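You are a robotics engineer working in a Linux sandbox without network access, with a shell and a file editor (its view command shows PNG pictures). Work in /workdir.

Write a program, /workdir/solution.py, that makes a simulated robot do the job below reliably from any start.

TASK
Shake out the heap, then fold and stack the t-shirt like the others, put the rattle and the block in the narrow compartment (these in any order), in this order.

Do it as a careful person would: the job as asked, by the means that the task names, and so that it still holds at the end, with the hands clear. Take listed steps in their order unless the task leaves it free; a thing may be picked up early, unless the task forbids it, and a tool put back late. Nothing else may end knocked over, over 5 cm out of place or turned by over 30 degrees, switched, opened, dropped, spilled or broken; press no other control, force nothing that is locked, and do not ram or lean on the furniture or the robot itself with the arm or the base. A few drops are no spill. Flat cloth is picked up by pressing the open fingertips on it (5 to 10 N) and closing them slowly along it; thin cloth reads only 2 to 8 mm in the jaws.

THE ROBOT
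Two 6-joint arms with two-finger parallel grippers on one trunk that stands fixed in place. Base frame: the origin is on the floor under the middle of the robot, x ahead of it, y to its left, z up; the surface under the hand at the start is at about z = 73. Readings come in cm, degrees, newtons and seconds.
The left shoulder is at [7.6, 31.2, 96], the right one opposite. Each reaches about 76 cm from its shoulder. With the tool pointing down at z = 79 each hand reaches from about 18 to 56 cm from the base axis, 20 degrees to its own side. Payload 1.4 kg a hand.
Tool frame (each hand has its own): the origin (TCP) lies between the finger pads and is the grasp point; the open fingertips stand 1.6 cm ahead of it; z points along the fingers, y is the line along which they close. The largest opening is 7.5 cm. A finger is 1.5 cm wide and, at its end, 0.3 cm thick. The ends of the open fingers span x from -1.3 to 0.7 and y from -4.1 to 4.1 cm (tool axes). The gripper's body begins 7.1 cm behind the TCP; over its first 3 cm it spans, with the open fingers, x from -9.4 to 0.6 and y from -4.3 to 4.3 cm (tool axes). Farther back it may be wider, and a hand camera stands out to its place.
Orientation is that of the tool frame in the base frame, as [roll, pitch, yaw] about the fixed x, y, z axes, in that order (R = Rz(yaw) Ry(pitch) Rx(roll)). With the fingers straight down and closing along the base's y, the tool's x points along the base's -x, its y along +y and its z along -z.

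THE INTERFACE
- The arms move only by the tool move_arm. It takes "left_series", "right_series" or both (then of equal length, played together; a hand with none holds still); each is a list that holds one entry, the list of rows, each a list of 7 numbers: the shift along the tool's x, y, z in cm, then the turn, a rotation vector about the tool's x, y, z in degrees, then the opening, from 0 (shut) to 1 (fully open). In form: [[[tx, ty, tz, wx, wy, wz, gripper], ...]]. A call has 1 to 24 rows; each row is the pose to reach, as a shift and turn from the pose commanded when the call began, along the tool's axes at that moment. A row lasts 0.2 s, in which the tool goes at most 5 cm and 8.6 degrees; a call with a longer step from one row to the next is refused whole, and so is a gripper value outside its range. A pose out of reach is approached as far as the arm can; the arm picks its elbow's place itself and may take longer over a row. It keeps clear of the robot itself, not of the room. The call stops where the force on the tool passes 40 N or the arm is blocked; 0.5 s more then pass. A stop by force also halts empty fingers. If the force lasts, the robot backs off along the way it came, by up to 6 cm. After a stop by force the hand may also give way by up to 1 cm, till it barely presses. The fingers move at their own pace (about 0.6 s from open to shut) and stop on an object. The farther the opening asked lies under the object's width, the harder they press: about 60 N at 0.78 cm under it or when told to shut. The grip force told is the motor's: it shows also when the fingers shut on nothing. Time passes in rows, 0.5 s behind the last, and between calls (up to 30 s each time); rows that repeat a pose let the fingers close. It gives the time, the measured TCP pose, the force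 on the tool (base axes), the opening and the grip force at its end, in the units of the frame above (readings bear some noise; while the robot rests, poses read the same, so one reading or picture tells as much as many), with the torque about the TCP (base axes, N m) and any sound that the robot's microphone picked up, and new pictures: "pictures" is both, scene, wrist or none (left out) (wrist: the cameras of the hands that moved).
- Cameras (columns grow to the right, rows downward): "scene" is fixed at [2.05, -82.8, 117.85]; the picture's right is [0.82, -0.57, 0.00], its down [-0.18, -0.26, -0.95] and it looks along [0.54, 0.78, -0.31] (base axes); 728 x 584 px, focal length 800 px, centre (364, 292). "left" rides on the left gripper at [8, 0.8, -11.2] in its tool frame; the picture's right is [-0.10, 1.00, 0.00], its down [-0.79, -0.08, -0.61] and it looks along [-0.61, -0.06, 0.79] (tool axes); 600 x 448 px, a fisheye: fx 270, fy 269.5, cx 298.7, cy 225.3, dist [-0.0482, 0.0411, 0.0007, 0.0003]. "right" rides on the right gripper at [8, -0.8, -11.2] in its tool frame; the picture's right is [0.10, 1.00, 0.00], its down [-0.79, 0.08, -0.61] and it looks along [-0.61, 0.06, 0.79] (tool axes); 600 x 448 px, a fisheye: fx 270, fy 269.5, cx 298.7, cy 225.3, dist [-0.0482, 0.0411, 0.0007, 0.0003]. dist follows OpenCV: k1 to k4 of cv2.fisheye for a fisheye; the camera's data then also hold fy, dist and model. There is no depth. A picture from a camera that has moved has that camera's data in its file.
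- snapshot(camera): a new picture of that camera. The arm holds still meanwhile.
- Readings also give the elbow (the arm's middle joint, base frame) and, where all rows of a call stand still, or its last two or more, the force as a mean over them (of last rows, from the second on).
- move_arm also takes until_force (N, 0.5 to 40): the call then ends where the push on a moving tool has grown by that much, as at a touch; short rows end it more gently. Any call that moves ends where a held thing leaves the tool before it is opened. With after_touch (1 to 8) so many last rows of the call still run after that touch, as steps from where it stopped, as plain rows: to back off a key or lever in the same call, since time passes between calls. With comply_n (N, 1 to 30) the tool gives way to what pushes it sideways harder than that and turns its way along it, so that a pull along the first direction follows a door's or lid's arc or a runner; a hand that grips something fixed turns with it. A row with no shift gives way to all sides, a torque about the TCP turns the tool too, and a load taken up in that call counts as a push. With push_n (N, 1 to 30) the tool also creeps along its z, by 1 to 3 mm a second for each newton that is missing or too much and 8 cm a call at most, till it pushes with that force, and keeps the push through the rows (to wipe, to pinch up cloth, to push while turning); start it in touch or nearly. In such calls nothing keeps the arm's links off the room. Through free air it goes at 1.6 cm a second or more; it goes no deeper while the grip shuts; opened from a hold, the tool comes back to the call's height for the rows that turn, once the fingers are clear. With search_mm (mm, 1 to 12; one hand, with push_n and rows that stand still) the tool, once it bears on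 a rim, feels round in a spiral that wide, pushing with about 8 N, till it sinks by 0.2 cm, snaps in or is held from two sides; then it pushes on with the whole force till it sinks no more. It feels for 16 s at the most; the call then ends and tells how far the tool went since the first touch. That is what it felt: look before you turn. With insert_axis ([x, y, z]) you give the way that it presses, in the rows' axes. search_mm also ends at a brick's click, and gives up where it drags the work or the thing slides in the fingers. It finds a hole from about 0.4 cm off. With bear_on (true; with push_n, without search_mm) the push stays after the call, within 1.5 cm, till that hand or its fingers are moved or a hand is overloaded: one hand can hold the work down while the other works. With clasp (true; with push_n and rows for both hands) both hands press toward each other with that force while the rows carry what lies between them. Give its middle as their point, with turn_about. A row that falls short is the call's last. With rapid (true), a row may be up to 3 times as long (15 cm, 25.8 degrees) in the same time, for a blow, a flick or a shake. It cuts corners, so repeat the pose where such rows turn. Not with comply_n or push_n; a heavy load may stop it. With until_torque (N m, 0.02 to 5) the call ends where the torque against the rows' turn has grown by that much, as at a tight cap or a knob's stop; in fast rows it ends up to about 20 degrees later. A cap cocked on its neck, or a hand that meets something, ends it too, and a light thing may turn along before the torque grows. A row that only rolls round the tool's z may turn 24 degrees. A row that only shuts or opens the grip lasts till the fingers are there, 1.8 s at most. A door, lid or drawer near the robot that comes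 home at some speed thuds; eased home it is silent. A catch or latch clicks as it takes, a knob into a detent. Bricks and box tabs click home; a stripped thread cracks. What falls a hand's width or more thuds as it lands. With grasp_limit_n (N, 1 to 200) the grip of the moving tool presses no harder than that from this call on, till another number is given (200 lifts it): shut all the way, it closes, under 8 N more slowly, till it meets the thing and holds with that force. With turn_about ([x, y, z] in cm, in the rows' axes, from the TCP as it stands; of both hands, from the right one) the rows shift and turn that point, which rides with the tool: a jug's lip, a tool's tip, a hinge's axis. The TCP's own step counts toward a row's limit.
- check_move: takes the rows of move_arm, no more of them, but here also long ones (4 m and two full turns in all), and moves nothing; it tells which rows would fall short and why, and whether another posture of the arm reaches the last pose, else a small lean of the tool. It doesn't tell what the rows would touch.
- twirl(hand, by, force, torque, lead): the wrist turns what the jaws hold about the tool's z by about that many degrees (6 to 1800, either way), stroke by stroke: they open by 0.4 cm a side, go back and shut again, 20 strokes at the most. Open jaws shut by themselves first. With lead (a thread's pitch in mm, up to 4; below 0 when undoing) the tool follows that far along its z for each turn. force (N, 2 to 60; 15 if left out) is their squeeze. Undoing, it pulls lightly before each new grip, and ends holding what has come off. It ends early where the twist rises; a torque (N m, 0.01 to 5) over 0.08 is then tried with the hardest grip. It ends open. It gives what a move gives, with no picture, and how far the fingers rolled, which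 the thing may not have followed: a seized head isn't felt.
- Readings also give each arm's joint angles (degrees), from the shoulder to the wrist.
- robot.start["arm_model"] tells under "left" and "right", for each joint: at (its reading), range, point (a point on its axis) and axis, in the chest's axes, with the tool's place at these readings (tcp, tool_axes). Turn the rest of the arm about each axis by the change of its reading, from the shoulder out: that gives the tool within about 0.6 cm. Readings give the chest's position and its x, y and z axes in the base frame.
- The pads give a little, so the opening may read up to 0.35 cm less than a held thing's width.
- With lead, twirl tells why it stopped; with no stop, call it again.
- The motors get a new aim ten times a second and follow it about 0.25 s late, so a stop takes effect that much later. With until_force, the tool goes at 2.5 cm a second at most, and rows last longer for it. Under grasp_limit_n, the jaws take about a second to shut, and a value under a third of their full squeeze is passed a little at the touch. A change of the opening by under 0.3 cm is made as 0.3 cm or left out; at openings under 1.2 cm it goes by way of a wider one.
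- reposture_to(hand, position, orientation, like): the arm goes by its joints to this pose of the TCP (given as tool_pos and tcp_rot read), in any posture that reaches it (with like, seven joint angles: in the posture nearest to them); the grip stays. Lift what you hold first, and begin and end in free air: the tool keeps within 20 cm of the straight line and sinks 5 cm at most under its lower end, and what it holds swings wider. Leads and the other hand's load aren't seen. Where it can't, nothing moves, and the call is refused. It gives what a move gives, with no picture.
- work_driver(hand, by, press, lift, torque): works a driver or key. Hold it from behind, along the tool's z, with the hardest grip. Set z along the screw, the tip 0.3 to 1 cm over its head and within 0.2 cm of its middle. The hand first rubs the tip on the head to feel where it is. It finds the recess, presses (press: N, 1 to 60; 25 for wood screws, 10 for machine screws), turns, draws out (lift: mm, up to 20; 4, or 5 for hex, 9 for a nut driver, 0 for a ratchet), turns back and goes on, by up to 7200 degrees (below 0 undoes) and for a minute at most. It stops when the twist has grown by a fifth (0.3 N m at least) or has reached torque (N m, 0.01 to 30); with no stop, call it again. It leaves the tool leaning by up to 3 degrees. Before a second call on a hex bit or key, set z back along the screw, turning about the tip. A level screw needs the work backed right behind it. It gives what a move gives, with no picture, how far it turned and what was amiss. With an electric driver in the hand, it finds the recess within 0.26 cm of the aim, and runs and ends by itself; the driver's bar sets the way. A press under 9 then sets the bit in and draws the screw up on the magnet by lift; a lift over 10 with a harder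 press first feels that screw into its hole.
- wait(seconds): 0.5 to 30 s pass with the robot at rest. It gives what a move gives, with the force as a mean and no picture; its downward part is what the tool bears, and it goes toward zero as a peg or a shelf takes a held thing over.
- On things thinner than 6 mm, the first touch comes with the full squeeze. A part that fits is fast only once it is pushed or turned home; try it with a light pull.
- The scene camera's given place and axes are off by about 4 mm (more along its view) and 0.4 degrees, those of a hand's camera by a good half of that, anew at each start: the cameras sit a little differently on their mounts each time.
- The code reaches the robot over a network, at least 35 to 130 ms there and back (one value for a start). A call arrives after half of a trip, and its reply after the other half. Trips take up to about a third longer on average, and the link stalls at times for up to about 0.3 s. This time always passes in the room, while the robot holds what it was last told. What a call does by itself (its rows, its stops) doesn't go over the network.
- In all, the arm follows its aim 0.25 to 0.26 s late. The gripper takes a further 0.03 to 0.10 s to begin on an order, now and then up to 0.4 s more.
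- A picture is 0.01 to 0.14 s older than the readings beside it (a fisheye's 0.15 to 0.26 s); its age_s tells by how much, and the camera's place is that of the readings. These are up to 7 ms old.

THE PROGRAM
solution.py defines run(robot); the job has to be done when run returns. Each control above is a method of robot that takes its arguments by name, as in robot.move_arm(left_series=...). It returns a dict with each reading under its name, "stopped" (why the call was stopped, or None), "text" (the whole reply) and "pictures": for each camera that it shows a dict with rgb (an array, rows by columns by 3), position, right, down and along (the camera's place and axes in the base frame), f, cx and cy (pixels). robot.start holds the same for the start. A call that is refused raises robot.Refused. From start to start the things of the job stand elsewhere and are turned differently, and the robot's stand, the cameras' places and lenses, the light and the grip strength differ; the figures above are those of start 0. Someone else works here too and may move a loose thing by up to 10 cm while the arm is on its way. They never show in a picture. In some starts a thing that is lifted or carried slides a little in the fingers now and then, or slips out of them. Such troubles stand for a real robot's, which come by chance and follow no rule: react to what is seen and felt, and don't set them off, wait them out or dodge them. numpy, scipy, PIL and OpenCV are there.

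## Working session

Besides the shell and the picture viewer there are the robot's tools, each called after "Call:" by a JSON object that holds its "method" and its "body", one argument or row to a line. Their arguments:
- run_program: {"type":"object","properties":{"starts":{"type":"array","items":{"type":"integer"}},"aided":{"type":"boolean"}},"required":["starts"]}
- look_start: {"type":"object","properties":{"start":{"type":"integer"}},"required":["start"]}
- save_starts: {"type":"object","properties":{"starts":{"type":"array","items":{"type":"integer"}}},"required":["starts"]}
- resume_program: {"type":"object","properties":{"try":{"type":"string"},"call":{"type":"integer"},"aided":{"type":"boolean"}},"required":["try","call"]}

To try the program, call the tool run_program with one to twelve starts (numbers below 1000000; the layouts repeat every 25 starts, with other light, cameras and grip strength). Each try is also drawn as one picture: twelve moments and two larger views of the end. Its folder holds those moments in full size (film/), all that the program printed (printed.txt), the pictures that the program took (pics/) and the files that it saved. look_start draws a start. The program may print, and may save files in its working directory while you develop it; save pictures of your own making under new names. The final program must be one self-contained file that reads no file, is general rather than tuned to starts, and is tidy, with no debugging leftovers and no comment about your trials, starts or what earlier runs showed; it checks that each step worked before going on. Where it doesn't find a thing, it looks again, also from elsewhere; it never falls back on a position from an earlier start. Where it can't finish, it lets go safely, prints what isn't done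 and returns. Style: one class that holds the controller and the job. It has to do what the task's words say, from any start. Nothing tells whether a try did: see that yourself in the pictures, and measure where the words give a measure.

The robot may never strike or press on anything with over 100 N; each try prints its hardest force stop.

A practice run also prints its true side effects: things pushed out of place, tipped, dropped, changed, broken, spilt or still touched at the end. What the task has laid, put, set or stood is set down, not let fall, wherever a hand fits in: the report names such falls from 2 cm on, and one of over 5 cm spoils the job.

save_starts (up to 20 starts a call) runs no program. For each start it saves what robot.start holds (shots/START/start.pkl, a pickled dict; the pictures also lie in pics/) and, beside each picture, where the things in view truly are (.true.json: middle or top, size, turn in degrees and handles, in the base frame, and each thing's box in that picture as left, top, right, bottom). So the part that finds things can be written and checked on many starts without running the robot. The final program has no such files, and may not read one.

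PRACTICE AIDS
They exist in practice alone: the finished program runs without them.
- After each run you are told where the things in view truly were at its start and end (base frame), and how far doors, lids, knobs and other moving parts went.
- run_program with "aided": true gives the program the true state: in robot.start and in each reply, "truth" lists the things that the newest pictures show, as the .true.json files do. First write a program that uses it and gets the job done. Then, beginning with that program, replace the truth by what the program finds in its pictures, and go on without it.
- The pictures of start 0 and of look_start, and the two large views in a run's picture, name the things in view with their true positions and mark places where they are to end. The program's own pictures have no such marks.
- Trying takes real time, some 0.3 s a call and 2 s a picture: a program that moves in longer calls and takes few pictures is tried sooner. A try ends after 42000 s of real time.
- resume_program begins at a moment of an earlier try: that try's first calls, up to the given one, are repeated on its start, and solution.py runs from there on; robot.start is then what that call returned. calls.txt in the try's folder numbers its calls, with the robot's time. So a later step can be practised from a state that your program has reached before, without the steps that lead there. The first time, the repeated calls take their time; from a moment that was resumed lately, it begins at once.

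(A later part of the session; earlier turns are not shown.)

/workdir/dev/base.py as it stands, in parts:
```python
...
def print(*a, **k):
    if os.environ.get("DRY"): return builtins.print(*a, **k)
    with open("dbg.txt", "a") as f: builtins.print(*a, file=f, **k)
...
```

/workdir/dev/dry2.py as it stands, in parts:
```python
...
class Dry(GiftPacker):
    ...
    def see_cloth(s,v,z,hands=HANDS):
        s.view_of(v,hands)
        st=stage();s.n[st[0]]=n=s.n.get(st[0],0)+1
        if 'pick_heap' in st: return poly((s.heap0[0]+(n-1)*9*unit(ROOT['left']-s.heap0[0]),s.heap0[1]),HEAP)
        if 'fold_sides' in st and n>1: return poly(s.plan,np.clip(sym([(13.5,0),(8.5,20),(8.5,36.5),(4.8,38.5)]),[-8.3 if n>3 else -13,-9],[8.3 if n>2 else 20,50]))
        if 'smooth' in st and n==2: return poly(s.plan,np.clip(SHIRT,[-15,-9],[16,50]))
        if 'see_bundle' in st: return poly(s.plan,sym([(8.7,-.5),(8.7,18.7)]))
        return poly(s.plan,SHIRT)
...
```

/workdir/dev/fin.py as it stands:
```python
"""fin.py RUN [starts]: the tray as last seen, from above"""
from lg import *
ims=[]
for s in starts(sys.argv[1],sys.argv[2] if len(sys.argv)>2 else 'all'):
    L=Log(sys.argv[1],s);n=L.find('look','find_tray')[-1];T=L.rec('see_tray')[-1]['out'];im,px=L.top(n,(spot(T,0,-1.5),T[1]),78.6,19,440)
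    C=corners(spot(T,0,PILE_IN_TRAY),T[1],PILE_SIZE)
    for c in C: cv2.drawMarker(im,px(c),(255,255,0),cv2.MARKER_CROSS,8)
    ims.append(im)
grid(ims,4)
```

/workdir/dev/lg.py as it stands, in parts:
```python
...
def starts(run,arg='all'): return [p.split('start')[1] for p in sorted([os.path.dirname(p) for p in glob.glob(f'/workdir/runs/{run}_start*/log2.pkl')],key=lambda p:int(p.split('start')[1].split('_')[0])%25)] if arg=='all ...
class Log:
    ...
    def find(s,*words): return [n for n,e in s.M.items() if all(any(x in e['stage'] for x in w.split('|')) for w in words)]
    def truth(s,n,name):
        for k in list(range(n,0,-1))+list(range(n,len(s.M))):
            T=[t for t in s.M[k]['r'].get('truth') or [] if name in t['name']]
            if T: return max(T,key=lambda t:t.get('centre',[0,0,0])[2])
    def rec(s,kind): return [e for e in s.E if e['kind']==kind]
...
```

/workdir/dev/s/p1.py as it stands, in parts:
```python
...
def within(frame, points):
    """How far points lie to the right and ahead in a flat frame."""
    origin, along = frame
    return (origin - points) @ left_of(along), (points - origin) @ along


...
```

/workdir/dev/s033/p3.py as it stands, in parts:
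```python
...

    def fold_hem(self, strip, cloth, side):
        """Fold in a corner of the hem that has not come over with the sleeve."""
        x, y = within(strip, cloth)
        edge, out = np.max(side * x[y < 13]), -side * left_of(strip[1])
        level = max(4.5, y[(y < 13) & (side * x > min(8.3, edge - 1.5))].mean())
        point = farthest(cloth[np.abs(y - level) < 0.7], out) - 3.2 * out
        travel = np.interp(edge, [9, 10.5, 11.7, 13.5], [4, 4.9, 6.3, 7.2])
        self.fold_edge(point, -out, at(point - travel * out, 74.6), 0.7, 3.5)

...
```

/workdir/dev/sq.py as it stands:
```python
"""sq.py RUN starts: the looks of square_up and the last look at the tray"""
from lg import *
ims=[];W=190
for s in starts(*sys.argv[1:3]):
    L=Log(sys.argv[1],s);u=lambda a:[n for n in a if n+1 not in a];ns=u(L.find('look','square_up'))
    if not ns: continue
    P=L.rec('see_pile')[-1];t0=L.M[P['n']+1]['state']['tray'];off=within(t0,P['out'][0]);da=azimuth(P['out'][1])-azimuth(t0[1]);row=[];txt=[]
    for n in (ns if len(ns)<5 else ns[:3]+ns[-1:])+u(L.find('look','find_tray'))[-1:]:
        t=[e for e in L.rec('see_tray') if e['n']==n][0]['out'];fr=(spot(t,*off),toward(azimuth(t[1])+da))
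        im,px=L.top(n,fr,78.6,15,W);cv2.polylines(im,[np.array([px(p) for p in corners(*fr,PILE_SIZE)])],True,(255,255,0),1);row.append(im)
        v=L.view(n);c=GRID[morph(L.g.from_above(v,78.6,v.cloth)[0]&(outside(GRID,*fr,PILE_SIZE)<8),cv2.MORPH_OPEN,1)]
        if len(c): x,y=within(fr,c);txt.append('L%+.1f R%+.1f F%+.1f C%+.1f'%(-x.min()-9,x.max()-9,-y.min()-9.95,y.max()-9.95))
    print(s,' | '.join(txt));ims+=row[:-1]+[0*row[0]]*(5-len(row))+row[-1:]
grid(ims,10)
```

```bash
cd /workdir/dev; ls ../runs/033_start131; python sq.py 033 all | cut -c1-200; python fin.py 033 all; cat > t52.py <<'EOF'
from lg import *
for run in sys.argv[1].split(','):
  for s in starts(run):
    L=Log(run,s);Q=L.find('look','square_up');B=L.find('look','see_bundle')
    if not Q: continue
    t=[L.truth(n,'green') for n in (B[0],Q[0],Q[-1],len(L.M))]
    print(run,s,[x.get('foot_top_z') for x in t],L.truth(20,'folded').get('foot_top_z'))
print(t[-1])
EOF
python t52.py 032,033 | cut -c1-600
```

```text
calls.txt
film
film.png
log2.pkl
pics
printed.txt
solution.py
150 L+1.6 R-0.8 F-1.0 C+1.2 | L+1.0 R-0.8 F-1.0 C+1.1 | L+1.1 R-0.8 F-1.1 C+1.1
151 L+1.1 R+0.3 F+1.0 C-1.0 | L+1.1 R+0.4 F+0.8 C-0.6
202 L+0.2 R+2.1 F+1.0 C-1.3 | L+0.7 R+1.0 F+1.3 C-1.4 | L+0.9 R+1.1 F+1.5 C-1.7
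153 L-0.1 R+1.5 F+0.7 C+0.3 | L+0.2 R+0.9 F+0.6 C+0.2 | L+0.1 R+0.9 F+0.6 C+0.1
131 L+0.6 R-0.5 F-0.5 C+0.2 | L+0.7 R-0.5 F-0.4 C+0.1
158 L+0.7 R+1.1 F+1.7 C+0.3 | L+0.6 R+1.1 F+1.7 C+7.5 | L+0.6 R+1.0 F+1.7 C+0.3 | L+0.5 R+1.1 F+1.6 C+7.4 | L+1.0 R+1.1 F+1.6 C+0.4
159 L+0.7 R-0.5 F-1.2 C+1.1 | L+0.9 R-0.6 F-0.8 C+1.0
138 L-2.3 R+2.1 F+0.5 C+0.6 | L-1.0 R+0.4 F+0.7 C-0.1 | L-0.9 R+0.5 F+0.6 C+0.1
141 L-1.6 R+1.4 F+0.5 C+0.1 | L-1.2 R+0.5 F+0.5 C+0.1 | L-1.5 R+1.0 F+0.3 C+0.1
169 L+0.7 R+1.1 F-0.8 C+0.9 | L+0.8 R+1.3 F-0.9 C+1.2
145 L+1.7 R+1.8 F-0.3 C+0.9 | L+1.0 R+1.2 F+0.3 C+0.6 | L+1.3 R+1.4 F+1.0 C+1.0
146 L+0.7 R-2.0 F-0.7 C+1.1 | L+0.6 R-2.1 F-0.6 C+0.7
032 129 [None, None, None, None] [75.6, 77.7]
032 130 [None, None, None, None] [75.6, 77.7]
032 132 [None, None, None, None] [75.6, 77.7]
032 135 [None, None, None, None] [75.6, 77.7]
032 136 [None, None, None, None] [75.6, 77.7]
032 137 [None, None, None, None] [75.6, 77.7]
032 139 [None, None, None, None] [75.6, 77.7]
032 140 [None, None, None, None] [75.6, 77.7]
032 142 [None, None, None, None] [75.6, 77.7]
032 143 [None, None, None, None] [75.6, 77.7]
032 148 [None, None, None, None] [75.6, 77.7]
032 149 [None, None, None, None] [75.6, 77.7]
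033 150 [None, None, None, None] [75.6, 77.7]
033 151 [None, None, None, None] [75.6, 77.7]
033 202 [None, None, None, None] [75.6, 77.7]
033 153 [None, None, None, None] [75.6, 77.7]
033 131 [None, None, None, None] [75.6, 77.7]
033 158 [None, None, None, None] [75.6, 77.7]
033 159 [None, None, None, None] [75.6, 77.7]
033 138 [None, None, None, None] [75.6, 77.7]
033 141 [None, None, None, None] [75.6, 77.7]
033 169 [None, None, None, None] [75.6, 77.7]
033 145 [None, None, None, None] [75.6, 77.7]
033 146 [None, None, None, None] [75.6, 77.7]
{'name': 'green baby t-shirt', 'centre': [32.9, -51.2, 79.2], 'corners': [[22.7, -56.5, 79.2], [41.3, -60.7, 78.2], [43.6, -44.9, 78.4], [26.4, -42.6, 78.6]], 'top_z': 81.8, 'own_corners': [[39.3, -53.1, 78.4], [37.4, -54.5, 78.1], [38.7, -46.8, 79.7], [31.4, -48.3, 79.1]], 'lies_open': 0.27, 'neck': [43.3, -53.0, 77.6]}
```

View /tmp/v.png

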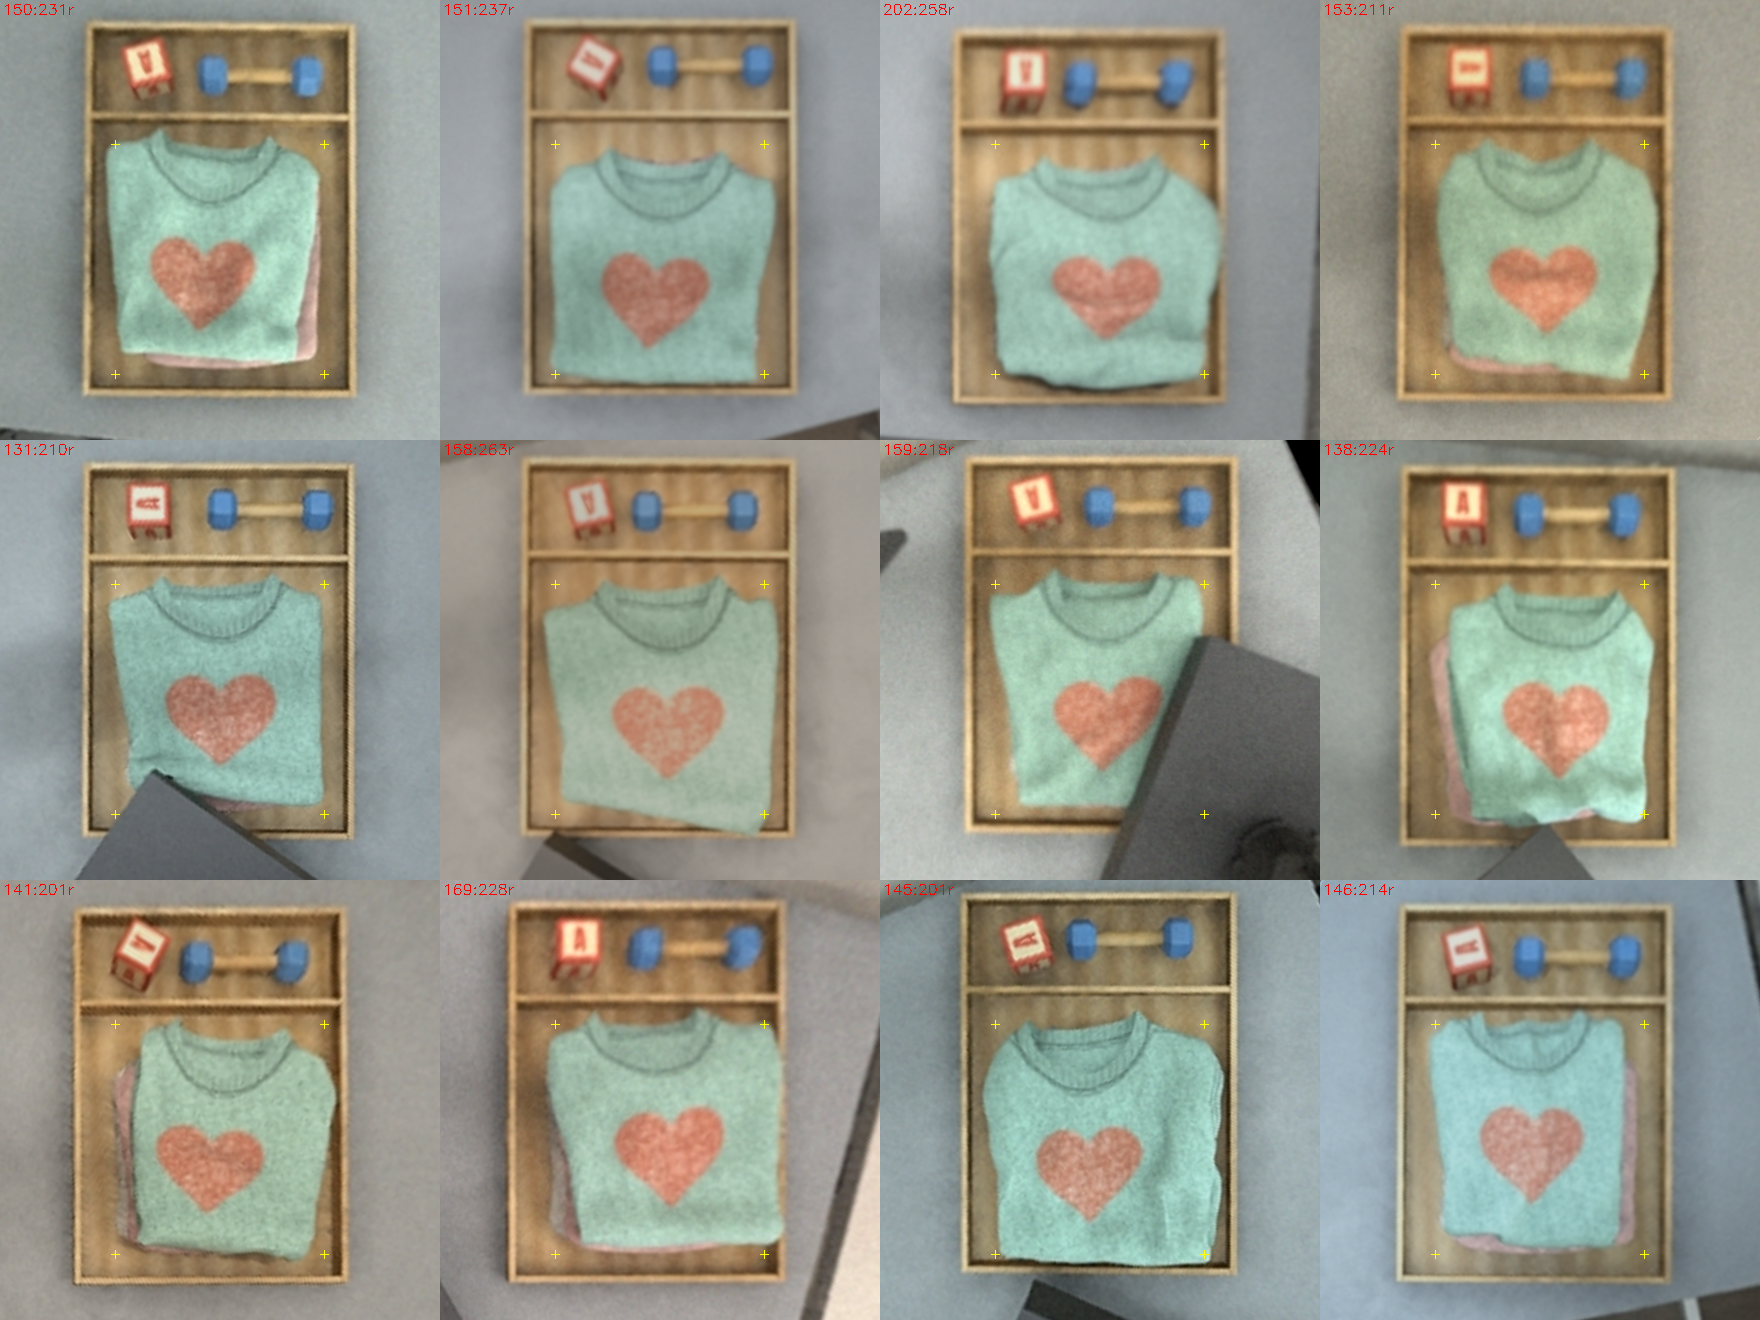

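```bash
cd /workdir/dev; cat > t52.py <<'EOF'
from lg import *
R=[]
for run in sys.argv[1].split(','):
  for s in starts(run):
    L=Log(run,s);Q=L.find('look','square_up');B=L.find('look','see_bundle')
    if not Q: continue
    sh=L.rec('align')[-1]['out'];F=L.find('look','fold_sides')
    H=''.join('RL'[int(within(sh,list(p['out'].values())[0][0])[0]>0)] for p in L.rec('pinch') if 'fold_hem' in p['stage'])
    t=[L.truth(n,'green') for n in (F[-1],B[0],Q[0],len(L.M))]
    R.append((H,run,s,np.array([x['top_z'] for x in t]+[t[-1]['centre'][2]])))
for H in sorted({r[0] for r in R}):
    a=np.array([r[3] for r in R if r[0]==H]);print(f'{H:4}',len(a),a.mean(0),a.std(0),np.sort(a[:,3]))
print(L.truth(20,'folded'))
EOF
python t52.py 029,030,031,032,033 | cut -c1-330
```

```text
     7 [76.4 77.1 81.5 81.4 78.9] [0.4 0.8 0.3 0.2 0.1] [81.1 81.2 81.3 81.5 81.5 81.6 81.9]
L    9 [76.8 77.2 81.4 81.4 79. ] [0.4 0.3 0.3 0.3 0.1] [80.9 81.  81.2 81.3 81.4 81.4 81.4 81.8 82. ]
LL   1 [77.7 77.1 81.1 81.1 79. ] [0. 0. 0. 0. 0.] [81.1]
LR   8 [76.9 77.3 81.6 81.6 79.1] [0.6 0.9 0.4 0.4 0.1] [81.  81.2 81.2 81.4 81.8 81.8 81.8 82.3]
R    30 [76.8 77.2 81.4 81.4 79. ] [0.4 0.6 0.4 0.3 0.1] [80.7 80.8 80.8 80.9 81.1 81.1 81.2 81.2 81.3 81.3 81.3 81.3 81.3 81.3 81.3 81.4 81.4 81.4 81.4 81.5 81.5 81.5 81.6 81.6 81.7 81.7 81.8 81.9 82.  82.3]
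RL   3 [76.6 76.8 81.2 81.2 79. ] [0.2 0.2 0.4 0.4 0.1] [80.7 81.5 81.5]
RLL  1 [76.7 79.2 81.2 81.2 79.1] [0. 0. 0. 0. 0.] [81.2]
{'name': 'folded baby t-shirt', 'centre': [32.7, -52.8, 76.6], 'size': [18.0, 19.9, 2.0], 'yaw': -100.0, 'tilt': 0, 'foot_top_z': [75.6, 77.7]}
```

```bash
cd /workdir/dev; ls; ls ../runs | tail -5; wc -l s/*.py
```

```text
ab.py
base.py
base_old.py
bc.py
bd.py
big.py
build.sh
bv.py
bz.py
cal.pkl
cal2.py
cal3.py
cal4.py
calib.py
cam.py
cb.py
cu.py
cu2.py
cu3.py
cuts.py
dall.sh
data.py
dry.py
dry2.py
e.py
e1.py
e10.py
e11.py
e12.py
e13.py
e14.py
e15.py
e16.py
e17.py
e18.py
e2.py
e3.py
e4.py
e5.py
e6.py
e7.py
e8.py
e9.py
ed.py
ev.py
fh.py
fin.py
fr.py
fr2.py
fv.py
gp.py
hc.py
heap.py
hf.py
hg.py
k1.py
lay.py
layouts.pkl
lg.py
lib.py
mklay.py
multi.py
nk.py
oe.py
oe2.py
ol.py
om.py
pd.py
pick.py
pk.py
pm.py
ps.py
px.py
rsy.py
s
s020
s021
s022
s023
s024
s025
s026
s027
s028
s029
s030
s031
s032
s033
se.py
seg.py
seq.py
sf.py
show.py
sm.py
sp.py
sq.py
sv.py
sz.py
t.py
t1.py
t10.py
t11.py
t12.py
t13.py
t14.py
t15.py
t16.py
t17.py
t18.py
t19.py
t2.py
t20.py
t21.py
t22.py
t23.py
t24.py
t25.py
t26.py
t27.py
t28.py
t29.py
t3.py
t30.py
t31.py
t32.py
t33.py
t34.py
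t35.py
t36.py
t37.py
t38.py
t39.py
t4.py
t40.py
t41.py
t42.py
t43.py
t44.py
t45.py
t46.py
t47.py
t48.py
t49.py
t5.py
t50.py
t51.py
t52.py
t6.py
t7.py
t8.py
t9.py
tab.py
tb.py
tcal.py
theap.py
tl.py
tm.py
tops.py
ts.py
ttab.py
ttip.py
ty.py
var.py
var0.py
vis.py
wrap.py
033_start153
033_start158
033_start159
033_start169
033_start202
  594 s/p1.py
  273 s/p2.py
  746 s/p3.py
 1613 total
```

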